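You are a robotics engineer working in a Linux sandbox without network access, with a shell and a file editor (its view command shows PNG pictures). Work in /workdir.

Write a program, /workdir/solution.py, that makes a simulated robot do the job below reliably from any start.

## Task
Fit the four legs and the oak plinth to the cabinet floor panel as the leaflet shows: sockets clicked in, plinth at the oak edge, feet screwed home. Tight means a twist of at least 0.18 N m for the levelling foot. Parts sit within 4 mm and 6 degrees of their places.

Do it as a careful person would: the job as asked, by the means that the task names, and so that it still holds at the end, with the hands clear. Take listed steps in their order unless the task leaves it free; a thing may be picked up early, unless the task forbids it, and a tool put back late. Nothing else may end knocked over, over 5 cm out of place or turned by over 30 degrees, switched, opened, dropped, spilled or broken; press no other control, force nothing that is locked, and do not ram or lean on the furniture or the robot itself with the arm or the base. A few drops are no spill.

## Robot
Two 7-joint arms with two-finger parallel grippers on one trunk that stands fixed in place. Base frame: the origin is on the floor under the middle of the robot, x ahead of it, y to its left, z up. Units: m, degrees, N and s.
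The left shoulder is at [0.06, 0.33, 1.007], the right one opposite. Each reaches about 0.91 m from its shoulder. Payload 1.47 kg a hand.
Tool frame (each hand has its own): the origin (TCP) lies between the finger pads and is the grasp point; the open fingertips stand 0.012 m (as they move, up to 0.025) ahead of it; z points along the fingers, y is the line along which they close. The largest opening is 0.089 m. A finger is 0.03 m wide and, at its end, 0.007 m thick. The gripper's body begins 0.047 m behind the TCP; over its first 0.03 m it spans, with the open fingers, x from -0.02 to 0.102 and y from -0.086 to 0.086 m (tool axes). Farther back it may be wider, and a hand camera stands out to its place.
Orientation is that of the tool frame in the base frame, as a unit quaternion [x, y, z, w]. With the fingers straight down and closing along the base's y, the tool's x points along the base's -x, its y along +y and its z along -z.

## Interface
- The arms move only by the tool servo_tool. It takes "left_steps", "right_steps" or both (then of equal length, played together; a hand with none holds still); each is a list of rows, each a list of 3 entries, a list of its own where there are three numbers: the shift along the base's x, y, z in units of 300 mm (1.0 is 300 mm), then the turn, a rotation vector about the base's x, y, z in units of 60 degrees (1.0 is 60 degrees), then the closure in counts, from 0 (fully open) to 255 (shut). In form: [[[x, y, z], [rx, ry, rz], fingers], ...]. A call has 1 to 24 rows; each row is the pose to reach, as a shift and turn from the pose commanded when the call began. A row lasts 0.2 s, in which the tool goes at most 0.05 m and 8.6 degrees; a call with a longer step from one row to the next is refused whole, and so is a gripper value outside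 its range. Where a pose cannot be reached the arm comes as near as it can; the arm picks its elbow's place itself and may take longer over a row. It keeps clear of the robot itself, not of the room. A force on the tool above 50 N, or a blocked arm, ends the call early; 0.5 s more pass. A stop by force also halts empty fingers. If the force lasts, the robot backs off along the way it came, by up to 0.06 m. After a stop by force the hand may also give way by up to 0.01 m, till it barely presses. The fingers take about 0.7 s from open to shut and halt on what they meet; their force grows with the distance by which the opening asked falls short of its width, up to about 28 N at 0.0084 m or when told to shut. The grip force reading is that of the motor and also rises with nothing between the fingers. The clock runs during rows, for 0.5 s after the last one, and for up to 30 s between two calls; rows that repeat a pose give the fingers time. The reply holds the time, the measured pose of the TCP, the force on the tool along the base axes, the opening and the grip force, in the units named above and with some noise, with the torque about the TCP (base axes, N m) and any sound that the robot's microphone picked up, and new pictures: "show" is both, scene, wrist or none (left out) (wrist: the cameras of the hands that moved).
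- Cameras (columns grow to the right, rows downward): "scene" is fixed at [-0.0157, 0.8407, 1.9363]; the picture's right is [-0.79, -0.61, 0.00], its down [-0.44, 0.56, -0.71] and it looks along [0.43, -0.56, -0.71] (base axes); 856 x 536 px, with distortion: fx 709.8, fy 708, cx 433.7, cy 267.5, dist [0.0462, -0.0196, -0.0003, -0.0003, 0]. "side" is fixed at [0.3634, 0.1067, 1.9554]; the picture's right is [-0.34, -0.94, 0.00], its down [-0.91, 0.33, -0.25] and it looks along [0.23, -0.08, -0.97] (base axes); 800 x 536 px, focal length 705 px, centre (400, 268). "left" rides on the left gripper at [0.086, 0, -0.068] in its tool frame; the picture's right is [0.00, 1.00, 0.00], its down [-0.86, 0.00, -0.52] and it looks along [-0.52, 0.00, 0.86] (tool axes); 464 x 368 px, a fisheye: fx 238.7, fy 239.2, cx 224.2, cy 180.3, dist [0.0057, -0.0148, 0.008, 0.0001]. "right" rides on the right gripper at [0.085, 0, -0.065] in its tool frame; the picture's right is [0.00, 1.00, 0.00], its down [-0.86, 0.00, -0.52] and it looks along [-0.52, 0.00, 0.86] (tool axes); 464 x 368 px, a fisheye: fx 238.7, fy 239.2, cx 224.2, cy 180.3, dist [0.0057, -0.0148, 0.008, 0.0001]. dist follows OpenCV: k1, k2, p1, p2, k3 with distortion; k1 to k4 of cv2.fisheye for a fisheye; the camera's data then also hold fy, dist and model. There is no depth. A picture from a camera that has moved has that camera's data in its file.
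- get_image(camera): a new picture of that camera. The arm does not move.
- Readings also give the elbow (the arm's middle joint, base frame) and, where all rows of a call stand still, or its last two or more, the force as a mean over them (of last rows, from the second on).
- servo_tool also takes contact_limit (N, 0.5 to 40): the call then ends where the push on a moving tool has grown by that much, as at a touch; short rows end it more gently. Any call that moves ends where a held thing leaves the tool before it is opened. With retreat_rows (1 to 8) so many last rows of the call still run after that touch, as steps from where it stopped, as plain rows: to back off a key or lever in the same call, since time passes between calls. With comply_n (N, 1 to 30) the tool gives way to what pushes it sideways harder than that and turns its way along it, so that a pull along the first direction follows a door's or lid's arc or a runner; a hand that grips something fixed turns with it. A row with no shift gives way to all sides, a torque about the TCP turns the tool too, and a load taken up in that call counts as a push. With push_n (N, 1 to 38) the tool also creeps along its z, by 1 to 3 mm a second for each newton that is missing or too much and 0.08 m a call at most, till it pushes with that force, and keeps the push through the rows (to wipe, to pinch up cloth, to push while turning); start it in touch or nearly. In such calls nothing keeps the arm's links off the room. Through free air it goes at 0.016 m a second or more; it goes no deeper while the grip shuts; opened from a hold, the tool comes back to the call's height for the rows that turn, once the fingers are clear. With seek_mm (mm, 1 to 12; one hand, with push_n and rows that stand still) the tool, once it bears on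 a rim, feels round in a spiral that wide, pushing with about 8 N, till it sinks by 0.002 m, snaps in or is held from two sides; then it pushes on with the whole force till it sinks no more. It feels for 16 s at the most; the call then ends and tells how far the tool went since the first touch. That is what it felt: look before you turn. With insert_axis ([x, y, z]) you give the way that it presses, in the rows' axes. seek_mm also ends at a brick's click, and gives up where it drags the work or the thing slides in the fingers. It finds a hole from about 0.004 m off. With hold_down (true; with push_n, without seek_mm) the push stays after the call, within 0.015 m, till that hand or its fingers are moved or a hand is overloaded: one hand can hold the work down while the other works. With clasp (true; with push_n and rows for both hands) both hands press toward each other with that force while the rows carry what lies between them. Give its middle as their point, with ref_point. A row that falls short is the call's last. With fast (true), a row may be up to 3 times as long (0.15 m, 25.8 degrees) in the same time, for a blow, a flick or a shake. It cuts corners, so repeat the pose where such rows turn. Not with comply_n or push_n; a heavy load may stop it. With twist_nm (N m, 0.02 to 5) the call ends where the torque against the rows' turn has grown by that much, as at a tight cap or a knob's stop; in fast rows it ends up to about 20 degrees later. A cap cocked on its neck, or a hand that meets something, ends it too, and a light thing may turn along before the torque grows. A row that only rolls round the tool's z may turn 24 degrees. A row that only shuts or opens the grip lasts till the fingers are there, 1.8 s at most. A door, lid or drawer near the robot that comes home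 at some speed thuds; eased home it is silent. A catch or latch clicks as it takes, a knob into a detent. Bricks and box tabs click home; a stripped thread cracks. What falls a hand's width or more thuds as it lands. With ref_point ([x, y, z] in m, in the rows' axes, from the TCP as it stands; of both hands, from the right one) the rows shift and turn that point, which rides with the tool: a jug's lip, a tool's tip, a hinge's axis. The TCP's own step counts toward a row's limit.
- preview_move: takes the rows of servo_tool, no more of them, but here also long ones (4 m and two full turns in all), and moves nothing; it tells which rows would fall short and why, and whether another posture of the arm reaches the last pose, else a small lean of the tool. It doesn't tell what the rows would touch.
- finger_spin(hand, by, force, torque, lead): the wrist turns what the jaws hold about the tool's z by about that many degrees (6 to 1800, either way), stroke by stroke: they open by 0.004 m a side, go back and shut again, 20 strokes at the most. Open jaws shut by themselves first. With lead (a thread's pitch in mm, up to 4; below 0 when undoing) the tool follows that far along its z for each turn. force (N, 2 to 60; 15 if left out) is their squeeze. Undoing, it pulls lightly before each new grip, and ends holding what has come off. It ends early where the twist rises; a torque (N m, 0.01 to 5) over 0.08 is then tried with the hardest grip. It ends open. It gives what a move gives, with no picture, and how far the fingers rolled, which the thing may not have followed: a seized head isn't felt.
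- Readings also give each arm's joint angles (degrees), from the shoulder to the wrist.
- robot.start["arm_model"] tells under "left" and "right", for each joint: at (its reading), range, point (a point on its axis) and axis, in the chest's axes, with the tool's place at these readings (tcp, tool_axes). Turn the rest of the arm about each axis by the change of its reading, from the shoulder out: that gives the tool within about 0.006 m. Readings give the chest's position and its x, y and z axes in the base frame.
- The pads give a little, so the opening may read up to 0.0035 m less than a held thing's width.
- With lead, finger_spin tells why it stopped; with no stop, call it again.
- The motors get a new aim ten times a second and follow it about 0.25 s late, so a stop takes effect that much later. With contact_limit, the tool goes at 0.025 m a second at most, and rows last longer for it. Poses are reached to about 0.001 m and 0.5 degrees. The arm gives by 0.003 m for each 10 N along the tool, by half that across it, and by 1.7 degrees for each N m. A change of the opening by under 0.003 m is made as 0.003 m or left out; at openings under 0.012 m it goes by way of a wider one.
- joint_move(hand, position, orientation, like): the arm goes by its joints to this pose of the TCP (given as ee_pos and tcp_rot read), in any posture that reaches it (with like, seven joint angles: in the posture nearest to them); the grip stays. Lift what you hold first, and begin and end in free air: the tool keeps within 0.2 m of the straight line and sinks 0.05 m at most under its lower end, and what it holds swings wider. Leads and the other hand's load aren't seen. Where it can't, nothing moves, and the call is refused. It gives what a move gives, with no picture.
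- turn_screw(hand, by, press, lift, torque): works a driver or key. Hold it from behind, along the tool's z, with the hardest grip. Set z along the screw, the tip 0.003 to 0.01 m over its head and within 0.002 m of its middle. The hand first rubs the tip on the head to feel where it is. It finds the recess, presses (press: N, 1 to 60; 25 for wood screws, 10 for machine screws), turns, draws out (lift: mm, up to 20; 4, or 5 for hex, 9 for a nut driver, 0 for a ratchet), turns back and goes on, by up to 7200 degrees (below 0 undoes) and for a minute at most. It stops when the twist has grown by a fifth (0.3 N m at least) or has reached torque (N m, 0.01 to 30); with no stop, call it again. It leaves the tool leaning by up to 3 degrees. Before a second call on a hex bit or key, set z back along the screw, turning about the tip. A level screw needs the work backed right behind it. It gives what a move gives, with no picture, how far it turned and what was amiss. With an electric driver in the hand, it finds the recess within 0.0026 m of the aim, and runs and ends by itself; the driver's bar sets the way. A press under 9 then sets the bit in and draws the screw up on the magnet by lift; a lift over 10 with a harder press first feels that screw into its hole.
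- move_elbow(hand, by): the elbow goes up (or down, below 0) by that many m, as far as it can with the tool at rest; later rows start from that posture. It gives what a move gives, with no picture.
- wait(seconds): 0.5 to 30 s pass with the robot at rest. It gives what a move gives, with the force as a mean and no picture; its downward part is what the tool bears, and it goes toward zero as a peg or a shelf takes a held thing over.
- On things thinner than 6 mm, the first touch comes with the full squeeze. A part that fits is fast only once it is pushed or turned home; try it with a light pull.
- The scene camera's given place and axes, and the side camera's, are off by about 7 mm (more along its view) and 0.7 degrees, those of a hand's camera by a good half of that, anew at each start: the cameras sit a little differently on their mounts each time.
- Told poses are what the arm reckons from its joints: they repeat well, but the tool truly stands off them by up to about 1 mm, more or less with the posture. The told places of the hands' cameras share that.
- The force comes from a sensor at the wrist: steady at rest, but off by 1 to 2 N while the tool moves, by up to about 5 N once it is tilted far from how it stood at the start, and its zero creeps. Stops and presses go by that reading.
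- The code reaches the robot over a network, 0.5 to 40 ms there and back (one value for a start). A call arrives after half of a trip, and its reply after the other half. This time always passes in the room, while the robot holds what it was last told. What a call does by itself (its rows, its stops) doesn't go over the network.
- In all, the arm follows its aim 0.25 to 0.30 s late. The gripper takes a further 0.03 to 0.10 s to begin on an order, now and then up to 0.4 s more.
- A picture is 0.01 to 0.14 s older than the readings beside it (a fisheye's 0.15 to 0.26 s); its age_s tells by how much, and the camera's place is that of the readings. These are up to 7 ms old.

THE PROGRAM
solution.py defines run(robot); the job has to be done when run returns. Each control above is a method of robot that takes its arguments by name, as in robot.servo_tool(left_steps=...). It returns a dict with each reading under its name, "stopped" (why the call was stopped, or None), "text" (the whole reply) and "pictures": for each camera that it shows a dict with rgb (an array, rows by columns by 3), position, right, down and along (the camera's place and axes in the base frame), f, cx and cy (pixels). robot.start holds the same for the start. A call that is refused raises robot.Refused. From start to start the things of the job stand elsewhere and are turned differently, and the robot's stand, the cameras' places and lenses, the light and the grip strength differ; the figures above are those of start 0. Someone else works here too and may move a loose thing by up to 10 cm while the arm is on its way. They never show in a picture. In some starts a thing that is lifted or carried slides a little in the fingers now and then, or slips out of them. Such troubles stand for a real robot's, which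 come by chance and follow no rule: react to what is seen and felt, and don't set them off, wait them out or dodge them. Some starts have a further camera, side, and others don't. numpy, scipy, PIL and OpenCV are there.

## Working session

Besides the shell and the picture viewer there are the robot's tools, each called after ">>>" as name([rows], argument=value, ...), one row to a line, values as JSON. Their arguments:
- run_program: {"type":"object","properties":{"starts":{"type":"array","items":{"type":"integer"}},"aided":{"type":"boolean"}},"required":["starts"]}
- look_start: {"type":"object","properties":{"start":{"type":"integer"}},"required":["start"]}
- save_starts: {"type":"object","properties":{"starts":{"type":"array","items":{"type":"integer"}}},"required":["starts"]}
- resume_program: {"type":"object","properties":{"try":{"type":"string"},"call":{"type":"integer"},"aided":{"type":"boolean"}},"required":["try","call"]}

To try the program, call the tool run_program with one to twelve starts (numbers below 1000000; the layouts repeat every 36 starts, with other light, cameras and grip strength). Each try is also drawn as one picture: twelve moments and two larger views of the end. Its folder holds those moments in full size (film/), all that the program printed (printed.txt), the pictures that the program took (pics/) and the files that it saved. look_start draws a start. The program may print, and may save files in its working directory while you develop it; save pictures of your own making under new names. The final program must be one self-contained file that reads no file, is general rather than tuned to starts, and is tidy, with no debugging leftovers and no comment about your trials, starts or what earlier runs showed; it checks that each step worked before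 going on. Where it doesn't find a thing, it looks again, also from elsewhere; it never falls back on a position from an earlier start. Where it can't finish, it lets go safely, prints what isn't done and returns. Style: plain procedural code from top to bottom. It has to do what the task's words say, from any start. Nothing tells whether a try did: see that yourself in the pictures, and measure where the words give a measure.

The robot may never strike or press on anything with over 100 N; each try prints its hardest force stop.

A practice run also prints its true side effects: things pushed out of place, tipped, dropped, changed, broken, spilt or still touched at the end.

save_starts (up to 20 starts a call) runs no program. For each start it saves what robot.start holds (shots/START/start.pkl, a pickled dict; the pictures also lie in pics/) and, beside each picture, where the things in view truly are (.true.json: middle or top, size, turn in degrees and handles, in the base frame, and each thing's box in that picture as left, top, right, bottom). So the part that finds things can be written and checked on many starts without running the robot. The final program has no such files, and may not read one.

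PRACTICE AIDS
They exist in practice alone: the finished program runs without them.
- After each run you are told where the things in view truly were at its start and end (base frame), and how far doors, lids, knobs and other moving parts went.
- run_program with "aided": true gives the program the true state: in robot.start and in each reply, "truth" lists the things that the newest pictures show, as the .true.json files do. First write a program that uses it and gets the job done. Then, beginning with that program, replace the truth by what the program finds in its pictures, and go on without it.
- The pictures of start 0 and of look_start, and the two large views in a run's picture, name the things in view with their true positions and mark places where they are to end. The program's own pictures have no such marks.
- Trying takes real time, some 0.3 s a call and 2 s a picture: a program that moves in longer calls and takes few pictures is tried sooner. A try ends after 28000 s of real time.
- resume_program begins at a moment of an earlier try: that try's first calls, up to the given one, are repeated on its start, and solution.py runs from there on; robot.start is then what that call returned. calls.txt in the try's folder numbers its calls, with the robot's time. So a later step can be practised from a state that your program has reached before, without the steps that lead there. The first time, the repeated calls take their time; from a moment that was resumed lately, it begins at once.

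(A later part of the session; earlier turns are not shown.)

```bash
cd /workdir && cat dev/p3a_pictures.py
```

```text
# ---------------------------------------------------------------- reading pictures

def project(view, points, mount=None):
    """Pixels of points in a hand's picture, with the camera's mount put right."""
    mount = state["mount"][view["hand"]] if mount is None else mount
    told = np.column_stack([view["right"], view["down"], view["along"]])
    local = ((points - view["position"]) @ told - mount[:3]) @ Rotation.from_rotvec(mount[3:]).as_matrix()
    radial = np.hypot(local[..., 0], local[..., 1]) + 1e-12
    angle = np.minimum(np.arctan2(radial, local[..., 2]), 1.5)
    bent = angle * np.polyval([*view["dist"][::-1], 1.0], angle ** 2)
    return local[..., :2] * (bent / radial)[..., None] * [view["f"], view["fy"]] + [view["cx"], view["cy"]]


def sample(image, pixels, beyond=0.0):
    return ndimage.map_coordinates(image, [pixels[..., 1], pixels[..., 0]], order=1, cval=beyond)


def ramp(values, low, high):
    return np.clip((values - low) / (high - low), 0.0, 1.0)


def whitest(views):
    """The colour that white has in these pictures."""
    colours = np.vstack([view["rgb"][:int(view["cy"] + 0.5 * view["fy"])].reshape(-1, 3) for view in views])
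    white = np.median(colours[colours[:, 2] >= np.percentile(colours[:, 2], 96)], axis=0) + 1.0
    return white / white.mean()


def tones(view):
    """Maps of a picture: how black, pale or green each pixel is, and a signal for each kind of edge."""
    if "tones" not in view:
        balanced = view["rgb"] / state["white"][view["hand"]]
        red, green, blue = np.moveaxis(ndimage.gaussian_filter(balanced, (0.6, 0.6, 0)), 2, 0)
        total = red + green + blue + 40.0
        warm, leafy = (red - blue) / total, ramp((green - red) / total, 0.025, 0.05)
        wood = np.percentile(total[warm >= min(0.08, warm.max())], 70)
        colourful = np.maximum(warm, 1.6 * (green - red) / total)
        view["tones"] = {
            "black": ramp(total / wood, 0.75, 0.50) * ramp(warm, 0.11, 0.06) * (1 - leafy),
            "pale": ramp(total / wood, 0.30, 0.50) * ramp(warm, 0.07, 0.03) * (1 - leafy),
            "green": leafy,
            "thin": ramp(total / ndimage.grey_closing(total, 9), 0.9, 0.6),
            "white edge": 3.0 * blue / wood,
            "hole edge": -3.0 * blue / wood,
            "black edge": -3.0 * (np.sqrt(np.maximum(1.5 * green - 0.5 * blue, 0) / wood + 0.02) + colourful),
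            "grey edge": -4.0 * colourful,
            "oak edge": 3.0 * red / wood,
        }
    return view["tones"]


def circle(radius, height, middle=(0.0, 0.0), count=40):
    angles = np.arange(count + 1) * 2 * np.pi / count
    return np.column_stack([middle[0] + radius * np.cos(angles), middle[1] + radius * np.sin(angles), 0 * angles + height])


def box_corners(low, high):
    return np.array([(x, y, z) for x in (low[0], high[0]) for y in (low[1], high[1]) for z in (low[2], high[2])])


def lumps(item):
    """A thing as clouds of points whose hulls make it up."""
    if item["kind"] in SHAPES:
        clouds = [np.vstack([circle(r, a), circle(r, b)]) for r, a, b in SHAPES[item["kind"]]]
    elif item["kind"] == "plinth":
        thick, long, high = BOARD_HALF
        clouds = [box_corners((-thick, y, 0), (thick, y + long / 6, 2 * high)) for y in np.arange(-6, 6) * long / 6]
        for y in (HOLES[0, 1], HOLES[1, 1]):
            rims = np.stack([circle(r, z, (RING_AHEAD, y), 20) for r in RING_RADII for z in RING_HEIGHTS], axis=1)
            clouds += [rims[k:k + 2].reshape(-1, 3) for k in range(20)]
            clouds.append(box_corners((thick, y - 0.017, RING_HEIGHTS[0] - 0.012), (0.023, y + 0.017, RING_HEIGHTS[1] + 0.012)))
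    else:
        clouds = [box_corners((x, y, -PANEL_THICK), (x + PANEL_HALF[0], y + PANEL_HALF[1], 0))
                  for x in (-PANEL_HALF[0], 0) for y in (-PANEL_HALF[1], 0)]
    return [to_world(item, cloud) for cloud in clouds]


def paint(view, clouds):
    """A mask of the clouds' hulls, three times as fine as the picture."""
    mask = np.zeros(3 * np.array(view["rgb"].shape[:2]), np.uint8)
    for cloud in clouds:
        hull = cv2.convexHull(np.round(16 * (3 * project(view, cloud) + 1)).astype(np.int32))
        cv2.fillConvexPoly(mask, hull, 1, shift=4)
    return mask


def cover(view, things):
    """The mask of what the things, the hand itself and its load hide in a picture."""
    if "own" not in view:
        position, axes = view["tool"]
        fingers = [box_corners(b[0::2], b[1::2]) @ axes.T + position for b in hand_boxes(view["opening"])[:10]]
        own = cv2.dilate(paint(view, fingers + (lumps(view["load"]) if view["load"] else [])), np.ones((31, 31), np.uint8))
        rows, columns = np.indices(own.shape) / 3
        own[(rows > view["cy"] + 0.55 * view["fy"]) | (np.hypot(columns - view["cx"], rows - view["cy"]) > 1.02 * view["f"])] = 1
        view["own"] = own
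    return view["own"] | paint(view, [cloud for item in things for cloud in lumps(item)])


def is_free(mask, pixels):
    return sample(mask, 3 * pixels + 1, beyond=1) == 0


def outlines(item, eye):
    """The lines that may bound a thing, in its own frame: pairs of an edge kind and points that run counter-clockwise."""
    eye, kind = to_local(item, eye), item["kind"]
    if kind in SHAPES:
        lines = []
        for r, a, b in SHAPES[kind][kind != "tube":]:
            lines += [circle(r, a), circle(r, b)]
            spread = np.degrees(np.arccos(min(r / np.hypot(*eye[:2]), 1.0)))
            for side in (1, -1):
                foot = r * turn_about(UP, heading(eye) + side * spread)[:, 0]
                lines.append(np.linspace(foot + UP * a, foot + UP * b, int((b - a) / 0.004) + 2)[::side])
        return [("grey edge" if kind == "tube" else "black edge", line) for line in lines]
    if kind == "plinth":
        thick, long, high = BOARD_HALF
        lines = [("oak edge", np.linspace([s * thick, -s * long, 2 * high], [s * thick, s * long, 2 * high], 80)[3:-3])
                 for s in (1, -1) if s * eye[0] < thick]
        return lines + [("black edge", circle(r, z, (RING_AHEAD, y))[::way]) for y in HOLES[:2, 1]
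                        for z in RING_HEIGHTS for r, way in zip(RING_RADII, (-1, 1))]
    (x, y), front = PANEL_HALF, OAK_EDGE - PANEL_HALF[0]
    corners = np.array([[front, y, 0], [front, -y, 0], [x, -y, 0], [x, y, 0], [front, y, 0]])
    lines = [("white edge", np.linspace(a, b, 40)[1:-1]) for k, (a, b) in enumerate(zip(corners, corners[1:]))
             if k == 0 or np.cross(b - a, eye - a)[2] > 0]
    for leg, hole in enumerate(HOLES):
        if ("socket", leg) in state["fitted"]:
            socket = thing("socket", hole + UP * SEAT["socket"])
            lines += [(edge, line + socket["place"]) for edge, line in outlines(socket, eye)]
        else:
            lines.append(("hole edge", circle(HOLE_RADIUS, 0.0, hole, 16)))
    return lines


def drop(signal, across):
    profile = sample(signal, across, np.nan)
    return np.nan_to_num(profile[:, :-4] - profile[:, 4:])


def find_edges(view, item, others, reach):
    """Look for a thing's edges within some pixels of where they should be.

    Returns the outline's points in the thing's frame, their normals in the picture, the pixels at which an edge
    was found, and whether one was."""
    mask = cover(view, others + ([] if item["kind"] == "panel" else [item]))
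    steps = np.arange(-reach - 1.0, reach + 1.1, 0.5)
    found = []
    for edge, line in outlines(item, view["position"]):
        pixels = project(view, to_world(item, line))
        normals = unit(np.gradient(pixels, axis=0))[:, ::-1] * [-1, 1]
        probes = (0.8, 2.0, 4.0) if edge in ("black edge", "grey edge", "oak edge") else (-3.0, 0.0, 4.0)
        seen = np.all([is_free(mask, pixels + probe * normals) for probe in probes], axis=0)
        line, pixels, normals = line[seen], pixels[seen], normals[seen]
        across = pixels[:, None] + steps[:, None] * normals[:, None]
        fall = drop(tones(view)[edge], across)
        if edge == "grey edge":
            fall += 0.4 * np.abs(drop(tones(view)["white edge"], across))
        best = np.argmax((fall * (1 - 0.5 * np.abs(steps[2:-2]) / reach))[:, 1:-1], axis=1) + 1
        before, peak, after = (fall[np.arange(len(best)), best + k] for k in (-1, 0, 1))
        offset = steps[2:-2][best] + 0.25 * (after - before) / np.maximum(2 * peak - before - after, np.abs(after - before) + 1e-9)
        found.append((line, normals, pixels + offset[:, None] * normals, peak > 0.07))
    return [np.concatenate(column) for column in zip(*found)]


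def displaced(item, change):
    """The thing, shifted by x, y, z and turned about the upright."""
    return dict(item, place=item["place"] + change[:3], axes=turn_about(UP, change[3]) @ item["axes"])


def misfit(view, item, edges, mount=None):
    points, normals, pixels, found = edges
    return ((project(view, to_world(item, points), mount) - pixels) * normals).sum(1)[found]


def refine(item, views, others, reaches=(6.0, 3.0, 2.0), height=False):
    """Fit a thing to its edges in the pictures; returns it, with the number of points that fit and their share."""
    free = np.array([1.0, 1.0, height, 0.0 if item["kind"] in SHAPES else 400.0]) * 0.001
    for reach in reaches:
        seats = fitted_parts(panel=item) if item["kind"] == "panel" else []
        edges = [find_edges(view, item, others + seats, reach) for view in views]

        def residuals(change):
            moved = displaced(item, change[:4] * free)
            return np.concatenate([misfit(v, moved, e) - change[4] for v, e in zip(views, edges)] + [change * [0.1, 0.1, 0.1, 0.1, 3.0]])

        fit = least_squares(residuals, np.zeros(5), loss="cauchy", f_scale=reach / 4)
        item = displaced(item, fit.x[:4] * free)
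    good = int((np.abs(fit.fun[:-5]) < 1.3).sum())
    return item, good, good / max(sum(len(e[0]) for e in edges), 1)


def fit_mounts(views):
    """Work out how the hands' cameras really sit, along with the panel's place, from several views of the panel."""
    for reach in (10.0, 6.0, 3.0, 2.0):
        panel = state["panel"]
        edges = [find_edges(view, panel, state["loose"] + fitted_parts(), reach) for view in views]
        before = np.concatenate([state["mount"][hand] for hand in HANDS])

        def residuals(values):
            mounts, moved = dict(zip(HANDS, values[:12].reshape(2, 6))), displaced(panel, values[12:16] * [1, 1, 1, 400])
            return np.concatenate([misfit(v, moved, e, mounts[v["hand"]]) - values[16] for v, e in zip(views, edges)] + [values[:12] * 100])

        fit = least_squares(residuals, np.r_[before, np.zeros(5)], loss="cauchy", f_scale=reach / 4, x_scale=0.001)
        state["mount"] = dict(zip(HANDS, fit.x[:12].reshape(2, 6)))
        state["panel"] = displaced(panel, fit.x[12:16] * [1, 1, 1, 400])
    state["table"] = state["panel"]["place"][2] - PANEL_THICK
    return np.mean(np.abs(fit.fun) < 1.0)


def table_grid(step):
    """Points that span the part of the table within the arms' reach."""
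    ahead = shoulder("left")[0]
    return np.stack(np.meshgrid(np.arange(0.36, 1.02, step) + ahead, np.arange(-0.68, 0.68, step), [0.0], indexing="ij"), -1)[:, :, 0]


def seen_as(views, tone, points, things=()):
    """For each picture: a tone at the points, and whether they are in plain view."""
    for view in views:
        pixels = project(view, points)
        yield sample(tones(view)[tone], pixels), is_free(cover(view, things), pixels)


def search_panel(views, heights):
    """Where the panel's white face fits the pictures best, as seen from above."""
    step, best = 0.006, (-np.inf, None)
    grid = table_grid(step)
    patch = np.stack(np.meshgrid(*[np.arange(-36, 37) * step] * 2, [0.0], indexing="ij"), -1)[:, :, 0]
    for height in heights:
        pale, seen = np.array(list(zip(*seen_as(views, "pale", grid + UP * height))))
        picture = (((2 * pale - 1) * seen).sum(0) / np.maximum(seen.sum(0), 1)).astype(np.float32)
        for turn in range(-45, 46, 3):
            local = patch @ turn_about(UP, turn)
            gap = outside(np.abs(local[..., :2] - [OAK_EDGE / 2, 0]) - PANEL_HALF + [OAK_EDGE / 2, 0])
            inside, around = (gap < 0) * (1.0 + 2 * (gap > -0.03)), (gap > 0) & (gap < 0.02)
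            score = cv2.filter2D(picture, -1, inside / inside.sum() - 0.5 * around / around.sum(), borderType=cv2.BORDER_CONSTANT)
            if score.max() > best[0]:
                best = (score.max(), thing("panel", grid.reshape(-1, 3)[score.argmax()] + UP * height, turn_about(UP, turn)))
    return best[1]


def search(views, tone, height, inside, around, things, least=0.45):
    """Places on the table, best first, where a pattern shows: the tone at the points inside and not at those around.

    The points are given along the line of sight, across it, and up from the height."""
    places = table_grid(0.004).reshape(-1, 3) + UP * height
    places = places[np.max([value * free for value, free in seen_as(views, tone, places[:, None] + inside[::9], things)], axis=(0, 2)) > 0.6]
    total, weight = np.zeros((2, len(places)))
    for view in views:
        away = unit((places - view["position"]) * [1, 1, 0])
        points = places[:, None] + np.vstack([inside, around]) @ np.stack([away, np.cross(UP, away), 0 * away + UP], axis=1)
        value, free = next(seen_as([view], tone, points, things))
        groups = [(value[:, k] * free[:, k]).sum(1) / np.maximum(free[:, k].sum(1), 1) for k in (np.s_[:len(inside)], np.s_[len(inside):])]
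        trust = np.minimum(free[:, :len(inside)].mean(1), free[:, len(inside):].mean(1)) ** 2 * (0.4 / np.linalg.norm(places - view["position"], axis=1)) ** 4
        total += trust * (groups[0] - groups[1])
        weight += trust
    score, peaks = total / (weight + 0.04), []
    while len(score) and score.max() > least and len(peaks) < 16:
        peaks.append(places[score.argmax()])
        if state.get("verbose"): print("   peak", tone, peaks[-1], score.max(), weight[score.argmax()])  # DEV
        score[np.linalg.norm(places - peaks[-1], axis=1) < 0.03] = 0.0
    return peaks


def search_round(views, kind, things):
    (wide, low, high), (top, _, height) = max(SHAPES[kind]), SHAPES[kind][-1]
    levels = np.linspace(low + 0.004, min(high, height), 6)
    inside = np.vstack([[0, 0, height], circle(0.75 * top, height, count=12), [[0, s * 0.6 * wide, z] for z in levels for s in (-1, 0, 1)]])
    around = [[0, s * (wide + 0.006), z] for z in levels[::1 if kind == "tube" else 5] for s in (-1, 1)]
    around = np.vstack([around, circle(wide + 0.007, height, count=16)[[0, 1, 2, 14, 15]], circle(wide + 0.007, SHAPES[kind][kind == "socket"][1], count=16)[6:11]])
    base = state["table"] + (TRAY_HEIGHT + SEAT["socket"] if kind == "socket" else 0.0)
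    parts = []
    for place in search(views, "pale" if kind == "tube" else "black", base, inside, around, things):
        green, free = np.array(list(zip(*seen_as(views, "green", circle(0.034, state["table"] + TRAY_HEIGHT, place)))))
        if kind == "tube" or (kind == "socket") == ((green * free).sum() > 0.3 * free.sum()):
            parts.append(thing(kind, place))
    return parts


def search_plinth(views, things):
    """The plinth is known by its two rings, the right way apart, with dark brackets on the board's side."""
    level = np.mean(RING_HEIGHTS)
    band = circle(np.mean(RING_RADII), level, count=16)
    around = np.vstack([circle(0.006, level, count=8), circle(0.027, level, count=8)])
    plinths = []
    for a, b in permutations(search(views, "thin", state["table"] + STAND_HEIGHT, band, around, things, 0.2), 2):
        if abs(np.linalg.norm(a - b) - 2 * HOLES[0, 1]) < 0.012:
            axes = turn_about(UP, heading(a - b) - 90)
            plinth = thing("plinth", (a + b) / 2 - RING_AHEAD * axes[:, 0], axes)
            brackets = to_world(plinth, [[x, y + d, RING_HEIGHTS[1]] for x in (0.012, 0.016) for y in HOLES[:2, 1] for d in (-0.006, 0, 0.006)])
            plinths.append((sum((value * free).sum() for value, free in seen_as(views, "black", brackets)), plinth))
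    return [plinth for _, plinth in sorted(plinths, key=lambda pair: -pair[0])[:3]]
```

>>> run_program(starts=[8,54,65,5], aided=true)

```text
start 8: the program ran to its end; ended at 819 s after 460 calls; force stops 0; side effects: none; picture: runs/017_start8/film.png
truly, at the start (base frame, m): cabinet floor panel middle [0.72, -0.092, 0.749], turned -86.0 degrees; leg tube middle [0.686, 0.106, 0.787], turned -56.0 degrees; leg tube middle [0.595, 0.221, 0.787], turned -112.0 degrees; leg tube middle [0.559, 0.275, 0.787], turned -98.0 degrees; leg tube middle [0.663, 0.406, 0.787], turned -63.0 degrees; oak plinth middle [0.715, -0.419, 0.788], turned 0.0 degrees; leg socket middle [0.682, 0.283, 0.766], turned -90.0 degrees; levelling foot middle [0.582, -0.305, 0.757], turned -95.0 degrees; leg socket middle [0.682, 0.197, 0.766], turned -90.0 degrees; levelling foot middle [0.674, -0.314, 0.757], turned -75.0 degrees; leg socket middle [0.768, 0.283, 0.766], turned -90.0 degrees; levelling foot middle [0.752, -0.3, 0.757], turned -90.0 degrees; leg socket middle [0.768, 0.197, 0.766], turned -90.0 degrees; levelling foot middle [0.849, -0.304, 0.757], turned -57.0 degrees
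truly, at the end (base frame, m): cabinet floor panel middle [0.638, 0.004, 0.749], turned -86.0 degrees; leg tube middle [0.708, -0.087, 0.811], turned 174.0 degrees; leg tube middle [0.572, 0.095, 0.811], turned 133.0 degrees; leg tube middle [0.584, -0.094, 0.811], turned 138.0 degrees; leg tube middle [0.646, 0.258, 0.773], turned -89.0 degrees; oak plinth middle [0.563, -0.001, 0.798], turned -86.0 degrees; leg socket middle [0.571, 0.095, 0.766], turned -118.0 degrees; levelling foot middle [0.584, -0.094, 0.86], turned -138.0 degrees; leg socket middle [0.708, -0.086, 0.766], turned -139.0 degrees; levelling foot middle [0.708, -0.087, 0.86], turned -131.0 degrees; leg socket middle [0.695, 0.103, 0.766], turned -112.0 degrees; levelling foot middle [0.572, 0.095, 0.86], turned -147.0 degrees; leg socket middle [0.584, -0.095, 0.766], turned -121.0 degrees; levelling foot middle [0.597, 0.264, 0.768], turned -98.0 degrees
the plinth does not sit at its height; looking again
the hand met something on its way down to the foot; looking again
the left hand did not get through: stopped in row 6 (left hand): the held thing left the tool; the commanded pose is now the measured one; looking again
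the left hand did not get through: stopped in row 7 (left hand): the held thing left the tool; the commanded pose is now the measured one; looking again
Not done: 3 x tight

start 54: the program ran to its end; ended at 931 s after 524 calls; force stops 0; side effects: none; picture: runs/017_start54/film.png
truly, at the start (base frame, m): cabinet floor panel middle [0.745, -0.09, 0.749], turned -93.0 degrees; leg tube middle [0.564, 0.139, 0.787], turned -98.0 degrees; leg tube middle [0.613, 0.174, 0.787], turned -96.0 degrees; leg tube middle [0.604, 0.242, 0.787], turned -74.0 degrees; leg tube middle [0.641, 0.386, 0.787], turned -103.0 degrees; oak plinth middle [0.715, -0.419, 0.788], turned 0.0 degrees; leg socket middle [0.682, 0.283, 0.766], turned -90.0 degrees; levelling foot middle [0.587, -0.326, 0.757], turned -81.0 degrees; leg socket middle [0.682, 0.197, 0.766], turned -90.0 degrees; levelling foot middle [0.669, -0.305, 0.757], turned -94.0 degrees; leg socket middle [0.768, 0.283, 0.766], turned -90.0 degrees; levelling foot middle [0.754, -0.327, 0.757], turned -109.0 degrees; leg socket middle [0.768, 0.197, 0.766], turned -90.0 degrees; levelling foot middle [0.899, -0.317, 0.757], turned -106.0 degrees
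truly, at the end (base frame, m): cabinet floor panel middle [0.63, -0.017, 0.749], turned -90.0 degrees; leg tube middle [0.693, -0.112, 0.811], turned 145.0 degrees; leg tube middle [0.695, 0.078, 0.811], turned 174.0 degrees; leg tube middle [0.569, -0.111, 0.811], turned -163.0 degrees; leg tube middle [0.57, 0.079, 0.811], turned 133.0 degrees; oak plinth middle [0.555, -0.016, 0.798], turned -90.0 degrees; leg socket middle [0.693, -0.112, 0.766], turned -123.0 degrees; levelling foot middle [0.569, -0.111, 0.86], turned -144.0 degrees; leg socket middle [0.571, 0.078, 0.766], turned -102.0 degrees; levelling foot middle [0.693, -0.112, 0.86], turned -164.0 degrees; leg socket middle [0.569, -0.112, 0.766], turned -92.0 degrees; levelling foot middle [0.57, 0.079, 0.86], turned -160.0 degrees; leg socket middle [0.695, 0.078, 0.766], turned -70.0 degrees; levelling foot middle [0.695, 0.078, 0.86], turned -157.0 degrees
the plinth does not sit at its height; looking again
the foot is not seen where it was; looking again
All four legs and the plinth are fitted.

start 65: the program ran to its end; ended at 863 s after 470 calls; force stops 0; side effects: none; picture: runs/017_start65/film.png
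truly, at the start (base frame, m): cabinet floor panel middle [0.734, -0.082, 0.749], turned -81.0 degrees; leg tube middle [0.626, 0.12, 0.787], turned -99.0 degrees; leg tube middle [0.616, 0.219, 0.787], turned -89.0 degrees; leg tube middle [0.553, 0.268, 0.787], turned -89.0 degrees; leg tube middle [0.704, 0.376, 0.787], turned -96.0 degrees; oak plinth middle [0.715, -0.419, 0.788], turned 0.0 degrees; leg socket middle [0.682, 0.283, 0.766], turned -90.0 degrees; levelling foot middle [0.565, -0.34, 0.757], turned -87.0 degrees; leg socket middle [0.682, 0.197, 0.766], turned -90.0 degrees; levelling foot middle [0.644, -0.333, 0.757], turned -86.0 degrees; leg socket middle [0.768, 0.283, 0.766], turned -90.0 degrees; levelling foot middle [0.73, -0.308, 0.757], turned -67.0 degrees; leg socket middle [0.768, 0.197, 0.766], turned -90.0 degrees; levelling foot middle [0.88, -0.329, 0.757], turned -63.0 degrees
truly, at the end (base frame, m): cabinet floor panel middle [0.63, -0.017, 0.749], turned -90.0 degrees; leg tube middle [0.693, -0.112, 0.811], turned 157.0 degrees; leg tube middle [0.569, -0.111, 0.811], turned 146.0 degrees; leg tube middle [0.695, 0.078, 0.811], turned 178.0 degrees; leg tube middle [0.571, 0.079, 0.811], turned 140.0 degrees; oak plinth middle [0.555, -0.015, 0.798], turned -91.0 degrees; leg socket middle [0.693, -0.112, 0.766], turned -133.0 degrees; levelling foot middle [0.569, -0.111, 0.86], turned -154.0 degrees; leg socket middle [0.571, 0.079, 0.766], turned -115.0 degrees; levelling foot middle [0.693, -0.112, 0.86], turned -146.0 degrees; leg socket middle [0.695, 0.078, 0.766], turned -120.0 degrees; levelling foot middle [0.571, 0.079, 0.86], turned -121.0 degrees; leg socket middle [0.569, -0.111, 0.766], turned -97.0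 degrees; levelling foot middle [0.695, 0.078, 0.86], turned -104.0 degrees
All four legs and the plinth are fitted.

start 5: the program ran to its end; ended at 863 s after 462 calls; force stops 0; side effects: none; picture: runs/017_start5/film.png
truly, at the start (base frame, m): cabinet floor panel middle [0.679, -0.089, 0.749], turned -92.0 degrees; leg tube middle [0.607, 0.143, 0.787], turned -80.0 degrees; leg tube middle [0.581, 0.225, 0.787], turned -124.0 degrees; leg tube middle [0.551, 0.293, 0.787], turned -117.0 degrees; leg tube middle [0.592, 0.373, 0.787], turned -84.0 degrees; oak plinth middle [0.715, -0.419, 0.788], turned 0.0 degrees; leg socket middle [0.682, 0.283, 0.766], turned -90.0 degrees; levelling foot middle [0.582, -0.294, 0.757], turned -81.0 degrees; leg socket middle [0.682, 0.197, 0.766], turned -90.0 degrees; levelling foot middle [0.677, -0.32, 0.757], turned -89.0 degrees; leg socket middle [0.768, 0.283, 0.766], turned -90.0 degrees; levelling foot middle [0.751, -0.331, 0.757], turned -91.0 degrees; leg socket middle [0.768, 0.197, 0.766], turned -90.0 degrees; levelling foot middle [0.887, -0.31, 0.757], turned -115.0 degrees
truly, at the end (base frame, m): cabinet floor panel middle [0.63, -0.016, 0.749], turned -91.0 degrees; leg tube middle [0.693, -0.113, 0.811], turned 179.0 degrees; leg tube middle [0.696, 0.078, 0.811], turned 125.0 degrees; leg tube middle [0.568, -0.11, 0.811], turned 125.0 degrees; leg tube middle [0.571, 0.079, 0.811], turned 168.0 degrees; oak plinth middle [0.556, -0.015, 0.798], turned -91.0 degrees; leg socket middle [0.695, 0.078, 0.766], turned -111.0 degrees; levelling foot middle [0.568, -0.11, 0.86], turned -144.0 degrees; leg socket middle [0.571, 0.079, 0.766], turned -107.0 degrees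; levelling foot middle [0.571, 0.079, 0.86], turned -129.0 degrees; leg socket middle [0.693, -0.112, 0.766], turned -72.0 degrees; levelling foot middle [0.693, -0.113, 0.86], turned -144.0 degrees; leg socket middle [0.569, -0.111, 0.766], turned -121.0 degrees; levelling foot middle [0.696, 0.078, 0.86], turned 166.0 degrees
All four legs and the plinth are fitted.
```

```bash
cd /workdir && grep -nE "PLAN|inserted|INHAND|TILTED|TWIST|TROUBLE|CHECKPOINT|JOINT" runs/017_start8/log.txt | cut -c1-220
```

```text
73:CHECKPOINT 0 49
74:PLAN socket 0 left [ 0.6825  0.2833  0.7941 -4.2991  0.    ] [  0.6543  -0.001    0.7941 -29.1225   0.    ]
87:INHAND socket [-0.3  0.6 -1.3] 0
94:inserted socket off [-0.0004 -0.0002 -0.0002  0.2062  0.7765] True
97:CHECKPOINT 1 69
98:PLAN socket 2 left [ 0.7686  0.2832  0.7941 -3.7874 25.    ] [  0.7777   0.0086   0.7941 -24.131   25.    ]
110:INHAND socket [ 0.2 -0.6 -1. ] 0
116:inserted socket off [-0.0002  0.     -0.0004  0.0427  0.7541] True
119:CHECKPOINT 2 87
120:PLAN socket 1 left [  0.7686   0.1976   0.7941 -10.5901  25.    ] [  0.6678  -0.1906   0.7941 -40.5796  25.    ]
132:INHAND socket [ 0.3  0.7 -1.1] 0
138:inserted socket off [-0.0001  0.0002  0.0001  0.0186  0.9314] True
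141:CHECKPOINT 3 105
142:PLAN socket 3 right [ 0.6826  0.1975  0.7941 60.2634 32.    ] [ 0.7911 -0.1817  0.7941 11.456  32.    ]
155:INHAND socket [-0.8  0.6 -1.1] 0
164:inserted socket off [-0.0019 -0.0008  0.0002 -0.1808  1.4105] True
167:CHECKPOINT 4 127
168:PLAN tube 0 left [  0.5963   0.221    0.8131 -11.4843   0.    ] [  0.6544  -0.0009   0.8371 -29.1063   0.    ]
181:INHAND tube [ 1.2 -0.4 -1. ] 0
189:inserted tube off [ 0.0001 -0.0004  0.0005  0.1844 -0.3079] False
192:CHECKPOINT 5 148
193:PLAN tube 3 right [ 0.6871  0.1052  0.8131 34.772  25.    ] [ 0.7907 -0.1813  0.8371 11.5115 25.    ]
206:INHAND tube [-0.4  0.3 -0.8] 1
214:inserted tube off [ 0.     -0.0002 -0.      0.1971  0.0599] False
217:CHECKPOINT 6 169
218:PLAN tube 1 right [ 0.5597  0.2753  0.8131 50.4673 25.    ] [ 0.6673 -0.1904  0.8371 12.9603 25.    ]
230:INHAND tube [-0.6  0.6 -1.1] 0
238:inserted tube off [ 0.0001  0.0002  0.0002 -0.0549 -0.0097] False
241:CHECKPOINT 7 189
242:PLAN tube 2 left [  0.6631   0.4053   0.8131 -22.8717  25.    ] [  0.7777   0.0077   0.8371 -24.1823  25.    ]
255:INHAND tube [-0.5 -0.4 -1.4] 1
263:inserted tube off [ 0.0002  0.0003 -0.0004 -0.0724  0.0917] False
266:CHECKPOINT 8 210
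284:PLAN plinth 0 right [ 0.7155 -0.4459  0.8111 -0.056   0.    ] [  0.5303  -0.0158   0.8211 -90.2666   0.    ]
297:INHAND plinth [-2.4  0.8 -1.5] 0
303:inserted plinth off [-0.0003 -0.0004  0.0066  0.1543 -0.243 ] False
304:TROUBLE the plinth does not sit at its height
337:CHECKPOINT 8 266
338:PLAN plinth 0 right [ 0.715  -0.4467  0.8111 -0.1634  0.    ] [  0.5306  -0.0156   0.8211 -90.2504   0.    ]
351:INHAND plinth [-1.5 -0.  -1.5] 1
359:inserted plinth off [-0.0003 -0.      0.0001  0.1552 -0.0002] False
362:CHECKPOINT 9 287
363:PLAN foot 0 right [ 0.752  -0.3003  0.7791  2.4644  0.    ] [ 0.5722  0.0788  0.8901 38.6086  0.    ]
377:INHAND foot [-2.2 -0.2 -1.2] 0
385:inserted foot off [ 0.0003  0.0004 -0.0003 -0.1351 -0.146 ] False
388:CHECKPOINT 10 309
389:PLAN foot 1 right [ 0.5834 -0.3056  0.7791  2.6767  0.    ] [ 0.5709 -0.1108  0.8901 23.2409  0.    ]
401:INHAND foot [-0.9 -0.7 -0.7] 0
407:inserted foot off [ 0.      0.0002  0.0006  0.1393 -0.1123] False
410:CHECKPOINT 11 327
411:PLAN foot 3 right [ 0.6744 -0.3138  0.7791  1.5161  0.    ] [ 0.695  -0.112   0.8901 18.9615  0.    ]
425:INHAND foot [-1.   0.2 -1.1] 0
433:inserted foot off [ 0.0002  0.0004  0.0005 -0.3602 -0.0371] False
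436:CHECKPOINT 12 349
437:PLAN foot 2 right [ 0.8487 -0.3034  0.7791  1.9386 25.    ] [ 0.6961  0.0782  0.8901 32.7008 25.    ]
449:INHAND foot [-0.8 -0.7 -0.9] 0
457:inserted foot off [-0.0004  0.0001  0.0007  0.0204  0.2448] False
460:CHECKPOINT 13 369
475:CHECKPOINT 14 382
492:CHECKPOINT 15 397
508:CHECKPOINT 16 411
523:CHECKPOINT 17 424
539:TWIST 0.33
545:CHECKPOINT 18 444
553:TROUBLE the hand met something on its way down to the foot
557:TROUBLE the left hand did not get through: stopped in row 6 (left hand): the held thing left the tool; the commanded pose is now the measured one
560:TROUBLE the left hand did not get through: stopped in row 7 (left hand): the held thing left the tool; the commanded pose is now the measured one
```

View /workdir/runs/017_start8/film.png

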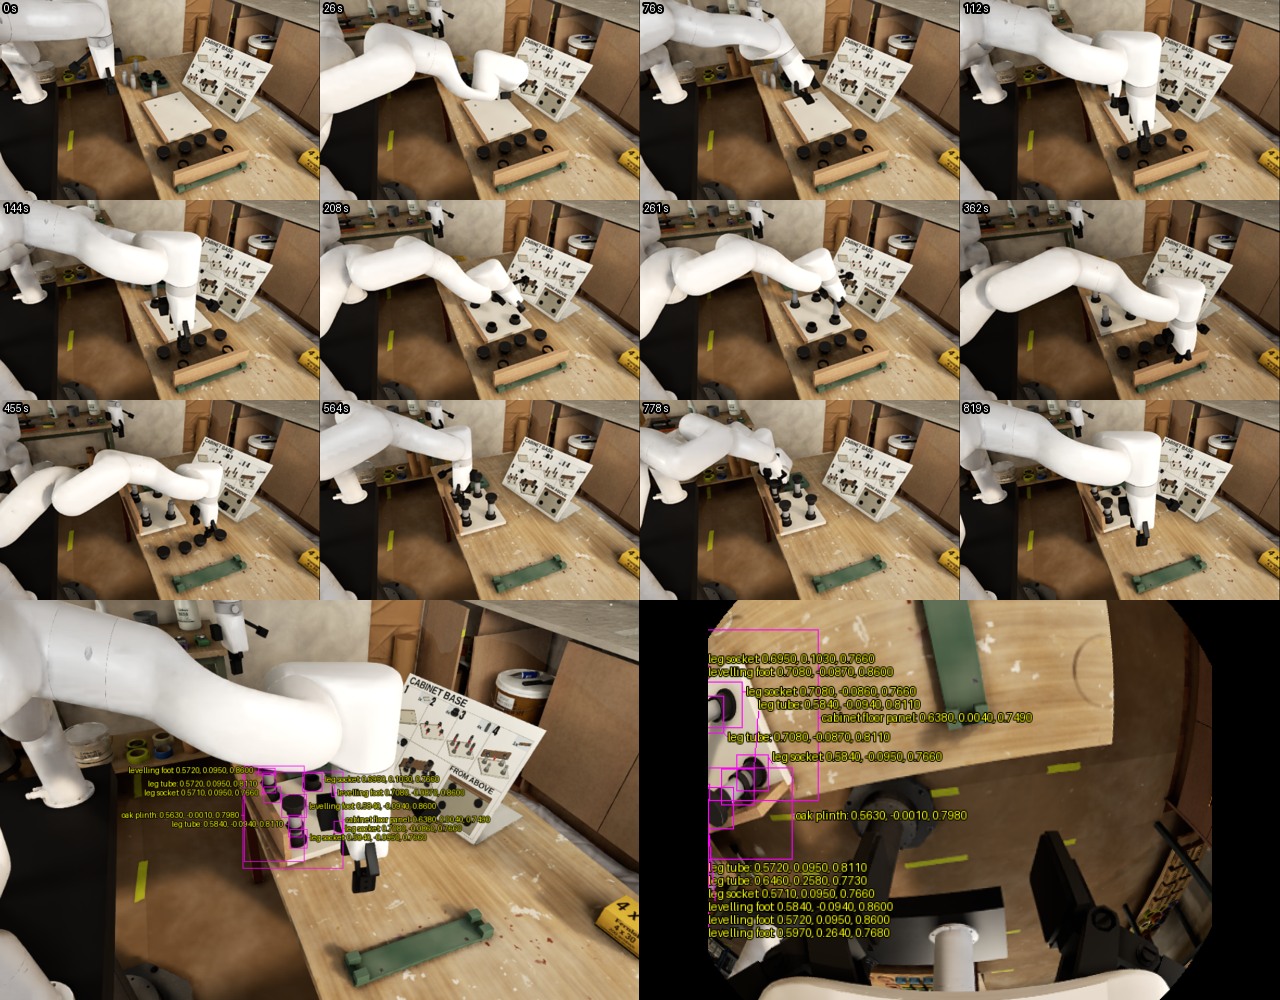

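```bash
cd /workdir && sed -n '284,304p;505,570p' runs/017_start8/log.txt | cut -c1-330
```

```text
PLAN plinth 0 right [ 0.7155 -0.4459  0.8111 -0.056   0.    ] [  0.5303  -0.0158   0.8211 -90.2666   0.    ]
  #227 t=360.7 R n=12 [0.7153 -0.4456 0.9017 0.2 -0.1] F [0.4, -1.0, 1.0] Tz 0.0 w 0.0365 g 0.1    q 6 47 -28 64 21 74 -20
  #228 t=362.1 R n=1 [0.7162 -0.4465 0.8673 -0.3 0.0] F [0.6, -0.5, 0.0] Tz 0.0 w 0.0365 g 0.1    q 8 49 -30 67 23 70 -21
  #230 picture 40 right part
SEEN part plinth [ 0.7154 -0.4461  0.7491] 90.0 149 0.94 err [0.4 0.9 1.1] -0.0
  #231 t=366.8 R n=6 [0.7148 -0.4456 0.8099 0.2 -0.1] F [0.5, -0.2, 0.2] Tz 0.01 w 0.0365 g 0.1 cont=5.0   q 8 52 -28 71 24 63 -22
  #232 t=367.8 R n=2 [0.7158 -0.4461 0.8112 -0.3 -0.1] F [0.4, -0.3, 0.2] Tz 0.0 w 0.0365 g 0.1    q 7 52 -28 70 24 63 -22
  #234 picture 41 right part
SEEN part plinth [ 0.7149 -0.4454  0.7491] 89.6 68 0.92 err [-0.1  1.6  1.1] -0.4
  #235 t=370.1 R n=1 [0.7159 -0.4459 0.8111 -0.3 -0.1] F [0.9, 0.3, 1.7] Tz 0.04 w 0.0159 g 28.0    q 7 52 -28 70 24 63 -22
  #236 t=371.6 R n=5 [0.7149 -0.4474 0.9014 0.1 0.2] F [0.6, -0.6, -2.4] Tz 0.0 w 0.0159 g 28.5    q 7 46 -29 65 21 73 -20
  #237 t=375.5 R n=17 [0.5301 -0.0149 0.9606 -90.2 -0.0] F [0.4, -0.5, -2.9] Tz 0.01 w 0.0159 g 28.1    q 67 23 -40 94 16 69 114
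  #239 picture 42 right bring
INHAND plinth [-2.4  0.8 -1.5] 0
SEEN panel panel [ 0.6315 -0.0164  0.7591] -0.3 152 0.99 err [ 0.5 -0.4  1.1] -0.3
  #240 t=378.1 R n=4 [0.5305 -0.0157 0.9003 -90.6 0.2] F [0.9, -0.5, -2.5] Tz 0.01 w 0.0159 g 28.2    q 68 27 -40 99 20 61 112
  #241 t=381.9 R n=9 [0.5302 -0.0161 0.8277 -90.2 -0.1] F [0.3, -0.1, -2.3] Tz 0.02 w 0.0159 g 27.8 cont=4.0 STOP row 9 (right hand): touch  q 65 33 -36 103 24 52 108
  #242 t=383.2 R n=4 [0.5302 -0.0159 0.8276 -90.2 -0.2] F [-1.0, 0.0, 8.7] Tz -0.05 w 0.0159 g 28.3 push=10.0   q 65 33 -36 103 24 52 108
  #243 t=384.5 R n=4 [0.5302 -0.0163 0.8277 -90.2 -0.2] F [0.3, -0.6, -2.2] Tz 0.01 w 0.0159 g 28.1 push=1.0   q 65 33 -36 103 24 52 108
inserted plinth off [-0.0003 -0.0004  0.0066  0.1543 -0.243 ] False
TROUBLE the plinth does not sit at its height
  #411 picture 67 left run_down
SEEN panel panel [ 0.6316 -0.0163  0.7591] -0.2 206 0.99 err [ 0.6 -0.3  1.1] -0.2
SEEN spun foot [0.6963 0.0781 0.8418] 0.0 57 1.00 err [ 0.3  0.1 -1.2] 0.0
CHECKPOINT 16 411
  #412 t=705.3 L n=13 [0.5720 0.0786 0.9614 33.9 0.1] F [0.3, -0.4, -0.1] Tz 0.01 w 0.0667 g 0.1    q 33 20 -8 93 3 68 58
  #414 picture 68 left run_down
SEEN panel panel [ 0.6314 -0.0158  0.7591] -0.1 275 0.99 err [0.4 0.2 1.1] -0.1
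  #415 t=708.6 L n=8 [0.5717 0.0793 0.9260 93.9 -0.1] F [0.2, -0.3, 0.1] Tz 0.02 w 0.0667 g 0.1    q 39 22 -16 96 7 63 116
  #416 t=710.8 L n=4 [0.5713 0.0798 0.8859 93.7 -0.1] F [0.0, -0.4, 0.2] Tz 0.01 w 0.0667 g 0.0 cont=5.0   q 39 24 -15 100 7 57 115
  #417 t=718.3 L n=23 [0.5712 0.0797 0.8860 93.9 -0.2] F [0.0, -0.4, -0.1] Tz 0.01 w 0.0672 g 0.1 push=12.0   q 36 24 -12 100 6 57 116
  #418 t=725.2 L n=23 [0.5707 0.0796 0.8859 94.0 0.1] F [0.0, -0.4, 0.2] Tz 0.01 w 0.0675 g 0.1 push=12.0   q 35 24 -10 100 5 57 117
  #419 t=732.2 L n=23 [0.5711 0.0802 0.8862 93.9 0.0] F [0.3, -0.3, 0.1] Tz 0.01 w 0.0667 g 0.1 push=12.0   q 33 24 -8 100 4 57 117
  #420 t=739.1 L n=23 [0.5708 0.0797 0.8866 94.1 -0.2] F [0.0, -0.6, 0.0] Tz 0.01 w 0.0672 g 0.0 push=12.0   q 32 23 -7 100 4 57 118
  #421 t=746.0 L n=23 [0.5709 0.0800 0.8862 94.0 0.0] F [0.1, -0.4, 0.1] Tz 0.02 w 0.0672 g 0.0 push=12.0   q 32 24 -7 100 3 57 118
  #422 t=747.1 L n=3 [0.5712 0.0798 0.9362 93.6 0.0] F [0.3, -0.4, -0.1] Tz 0.01 w 0.0672 g 0.1    q 32 21 -7 96 3 64 118
  #424 picture 69 left run_down
SEEN panel panel [ 0.6313 -0.0162  0.7591] -0.3 189 0.99 err [ 0.3 -0.2  1.1] -0.3
SEEN spun foot [0.5722 0.0793 0.8424] 0.0 51 0.93 err [ 0.2  0.3 -0.6] 0.0
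CHECKPOINT 17 424
  #425 t=754.0 L n=23 [0.5953 0.1197 0.9616 -66.9 22.8] F [0.6, -0.3, 0.0] Tz 0.0 w 0.0443 g 0.0    q 7 11 10 110 22 47 -64
  #426 t=756.4 L n=9 [0.6028 0.1324 0.9492 -120.2 29.7] F [0.1, -0.2, 0.7] Tz 0.02 w 0.0443 g 0.0    q -2 30 16 82 21 79 -114
  #427 t=758.5 L n=8 [0.6036 0.1322 0.9309 -120.5 87.7] F [0.3, -0.2, 0.8] Tz -0.03 w 0.0443 g 0.0    q -18 65 28 60 48 107 -122
  #428 t=759.4 L n=2 [0.6024 0.1325 0.8582 -120.4 88.2] F [0.1, 0.1, 0.4] Tz 0.0 w 0.0443 g 0.0    q -17 74 27 56 45 106 -126
  #429 t=761.1 L n=3 [0.6034 0.1335 0.8290 -120.5 88.1] F [0.2, 0.0, 0.2] Tz -0.01 w 0.0443 g 0.1 cont=5.0   q -16 78 27 51 44 106 -126
  #430 t=763.6 L n=6 [0.5778 0.0892 0.8270 -120.0 88.1] F [0.5, 0.2, 0.2] Tz 0.0 w 0.0443 g 0.0 cont=5.0   q -14 71 25 66 48 99 -132
  #431 t=764.6 L n=1 [0.5775 0.0888 0.8271 -120.0 88.1] F [0.3, -0.2, 0.2] Tz -0.02 w 0.0297 g 27.8    q -14 71 25 66 48 99 -132
  #432 t=768.7 R n=14 [0.5715 0.0792 0.9230 79.5 15.1] F [-0.3, -0.9, 0.8] Tz 0.02 w 0.0667 g 0.1    q 17 32 24 87 -3 52 -41
  #433 t=771.6 R n=5 [0.5725 0.0789 0.8809 80.1 15.1] F [-0.1, -1.1, 0.5] Tz 0.04 w 0.0667 g 0.1 cont=5.0   q 17 35 24 90 -4 47 -42
  #434 t=772.5 R n=2 [0.5713 0.0791 0.8818 80.1 15.1] F [0.2, -1.1, 0.3] Tz 0.05 w 0.0667 g 0.0    q 17 35 24 90 -4 47 -42
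  #435 t=774.4 R n=1 [0.5721 0.0788 0.8825 79.9 14.9] F [2.5, -1.3, 0.5] Tz 0.05 w 0.054 g 27.5    q 17 35 24 90 -4 47 -42
  #436 t=775.3 R n=2 [0.5720 0.0791 0.8825 74.7 15.0] F [1.6, -1.4, 0.7] Tz 0.2 w 0.054 g 27.9    q 18 34 22 91 -4 45 -36
  #437 t=776.2 R n=2 [0.5717 0.0789 0.8824 68.6 15.1] F [2.3, -1.6, 0.4] Tz 0.25 w 0.054 g 27.8    q 20 33 20 92 -5 44 -30
  #438 t=777.1 R n=2 [0.5719 0.0791 0.8824 62.8 15.0] F [1.8, -1.7, 0.7] Tz 0.34 w 0.054 g 27.8    q 22 32 18 93 -5 42 -23
  #439 t=778.1 R n=2 [0.5721 0.0792 0.8824 56.7 15.0] F [1.0, -1.8, 0.1] Tz 0.38 w 0.054 g 27.4    q 24 32 16 94 -5 42 -16
TWIST 0.33
  #440 t=779.0 R n=1 [0.5708 0.0795 0.8825 56.3 15.1] F [0.0, -0.9, 0.3] Tz 0.05 w 0.0664 g 0.1    q 24 32 16 94 -6 41 -16
  #441 t=780.1 R n=3 [0.5711 0.0796 0.9218 56.2 15.1] F [-0.4, -1.2, 0.2] Tz 0.04 w 0.0664 g 0.1    q 24 29 17 91 -5 47 -16
  #442 t=783.8 R n=16 [0.5804 -0.4312 1.0076 -10.9 -0.3] F [0.1, -0.8, 0.6] Tz 0.03 w 0.0664 g 0.1    q -5 11 -7 97 2 72 -1
  #443 t=784.8 L n=1 [0.5777 0.0891 0.8274 -120.1 88.2] F [0.3, -0.1, 0.3] Tz 0.03 w 0.044 g 0.1    q -14 71 25 66 48 99 -131
  #444 t=787.1 L n=9 [0.6028 0.1329 0.9282 -120.3 87.8] F [-0.4, -0.2, -0.1] Tz 0.03 w 0.0443 g 0.1    q -18 65 28 61 49 107 -122
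CHECKPOINT 18 444
  #445 t=788.7 L n=4 [0.7016 0.1402 0.9299 -95.4 88.0] F [-0.1, -0.6, -0.2] Tz 0.03 w 0.0443 g 0.0    q -21 63 28 66 61 85 -122
  #446 t=789.8 L n=2 [0.7023 0.1400 0.8593 -95.3 88.2] F [-0.1, -0.2, 0.1] Tz 0.01 w 0.0443 g 0.0    q -18 71 25 61 61 86 -126
  #447 t=791.5 L n=4 [0.7015 0.1402 0.8298 -95.2 88.0] F [0.2, -0.2, 0.1] Tz -0.02 w 0.0443 g 0.0 cont=5.0   q -18 75 25 58 60 86 -127
  #448 t=794.0 L n=6 [0.6968 0.0907 0.8275 -95.3 88.2] F [-0.3, -0.3, 0.1] Tz 0.03 w 0.0443 g 0.1 cont=5.0   q -15 74 26 62 62 81 -129
  #449 t=795.5 L n=1 [0.6968 0.0907 0.8274 -95.2 88.0] F [-0.2, -0.2, 0.3] Tz 0.02 w 0.0297 g 27.8    q -15 74 26 62 62 81 -128
  #450 t=798.8 R n=14 [0.6968 0.0792 0.9279 79.9 22.3] F [-0.3, -0.8, 2.8] Tz 0.01 w 0.0664 g 0.1    q 19 56 20 47 0 64 -52
  #451 t=801.1 R n=5 [0.6945 0.0781 0.8757 79.9 21.6] F [-0.3, -1.2, 0.8] Tz 0.02 w 0.0664 g 0.2 cont=5.0   q 19 58 20 52 0 58 -52
TROUBLE the hand met something on its way down to the foot
  #452 t=802.5 R n=4 [0.6901 0.0748 0.9611 79.9 21.6] F [-0.6, -0.9, -0.1] Tz 0.01 w 0.0664 g 0.0    q 20 55 20 43 0 70 -50
  #453 t=805.8 R n=14 [0.5811 -0.4295 1.0073 -10.7 0.2] F [-0.2, -0.4, 0.2] Tz 0.03 w 0.0664 g 0.1    q -5 10 -6 98 1 72 -1
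  #454 t=807.4 L n=18 [0.7009 0.1396 0.8644 -95.3 87.8] F [-0.2, -0.4, -0.4] Tz 0.02 w 0.0 g 21.8  STOP row 6 (left hand): the held thing left the tool  q -19 70 26 62 60 85 -126
TROUBLE the left hand did not get through: stopped in row 6 (left hand): the held thing left the tool; the commanded pose is now the measured one
  #455 t=808.1 R n=1 [0.5809 -0.4295 1.0071 -10.6 0.2] F [-0.1, -0.5, 0.3] Tz 0.02 w 0.0664 g 0.1    q -5 10 -6 98 1 72 -1
  #456 t=809.9 L n=18 [0.7050 0.1892 0.9118 -95.2 87.9] F [0.0, -0.1, -0.1] Tz 0.0 w 0.0 g 22.5  STOP row 7 (left hand): the held thing left the tool  q -23 66 26 60 59 90 -121
TROUBLE the left hand did not get through: stopped in row 7 (left hand): the held thing left the tool; the commanded pose is now the measured one
  #457 t=810.6 R n=1 [0.5809 -0.4295 1.0071 -10.6 0.2] F [-0.1, -0.6, 0.5] Tz 0.02 w 0.0664 g 0.0    q -5 10 -6 98 1 72 -1
  #458 t=814.9 L n=18 [0.7096 0.2386 1.0339 -95.1 29.9] F [0.1, -0.5, 0.4] Tz 0.02 w 0.0 g 22.8    q -8 44 10 47 23 92 -95
  #459 t=815.6 L n=1 [0.7096 0.2389 1.0338 -95.1 30.0] F [0.2, -0.5, 0.4] Tz 0.01 w 0.0 g 22.8    q -8 44 10 47 23 92 -95
  #460 t=819.4 L n=16 [0.5800 0.4298 1.0071 10.7 0.1] F [0.2, -0.6, 0.5] Tz 0.02 w 0.0 g 22.2    q -2 10 -10 98 2 72 -1
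```

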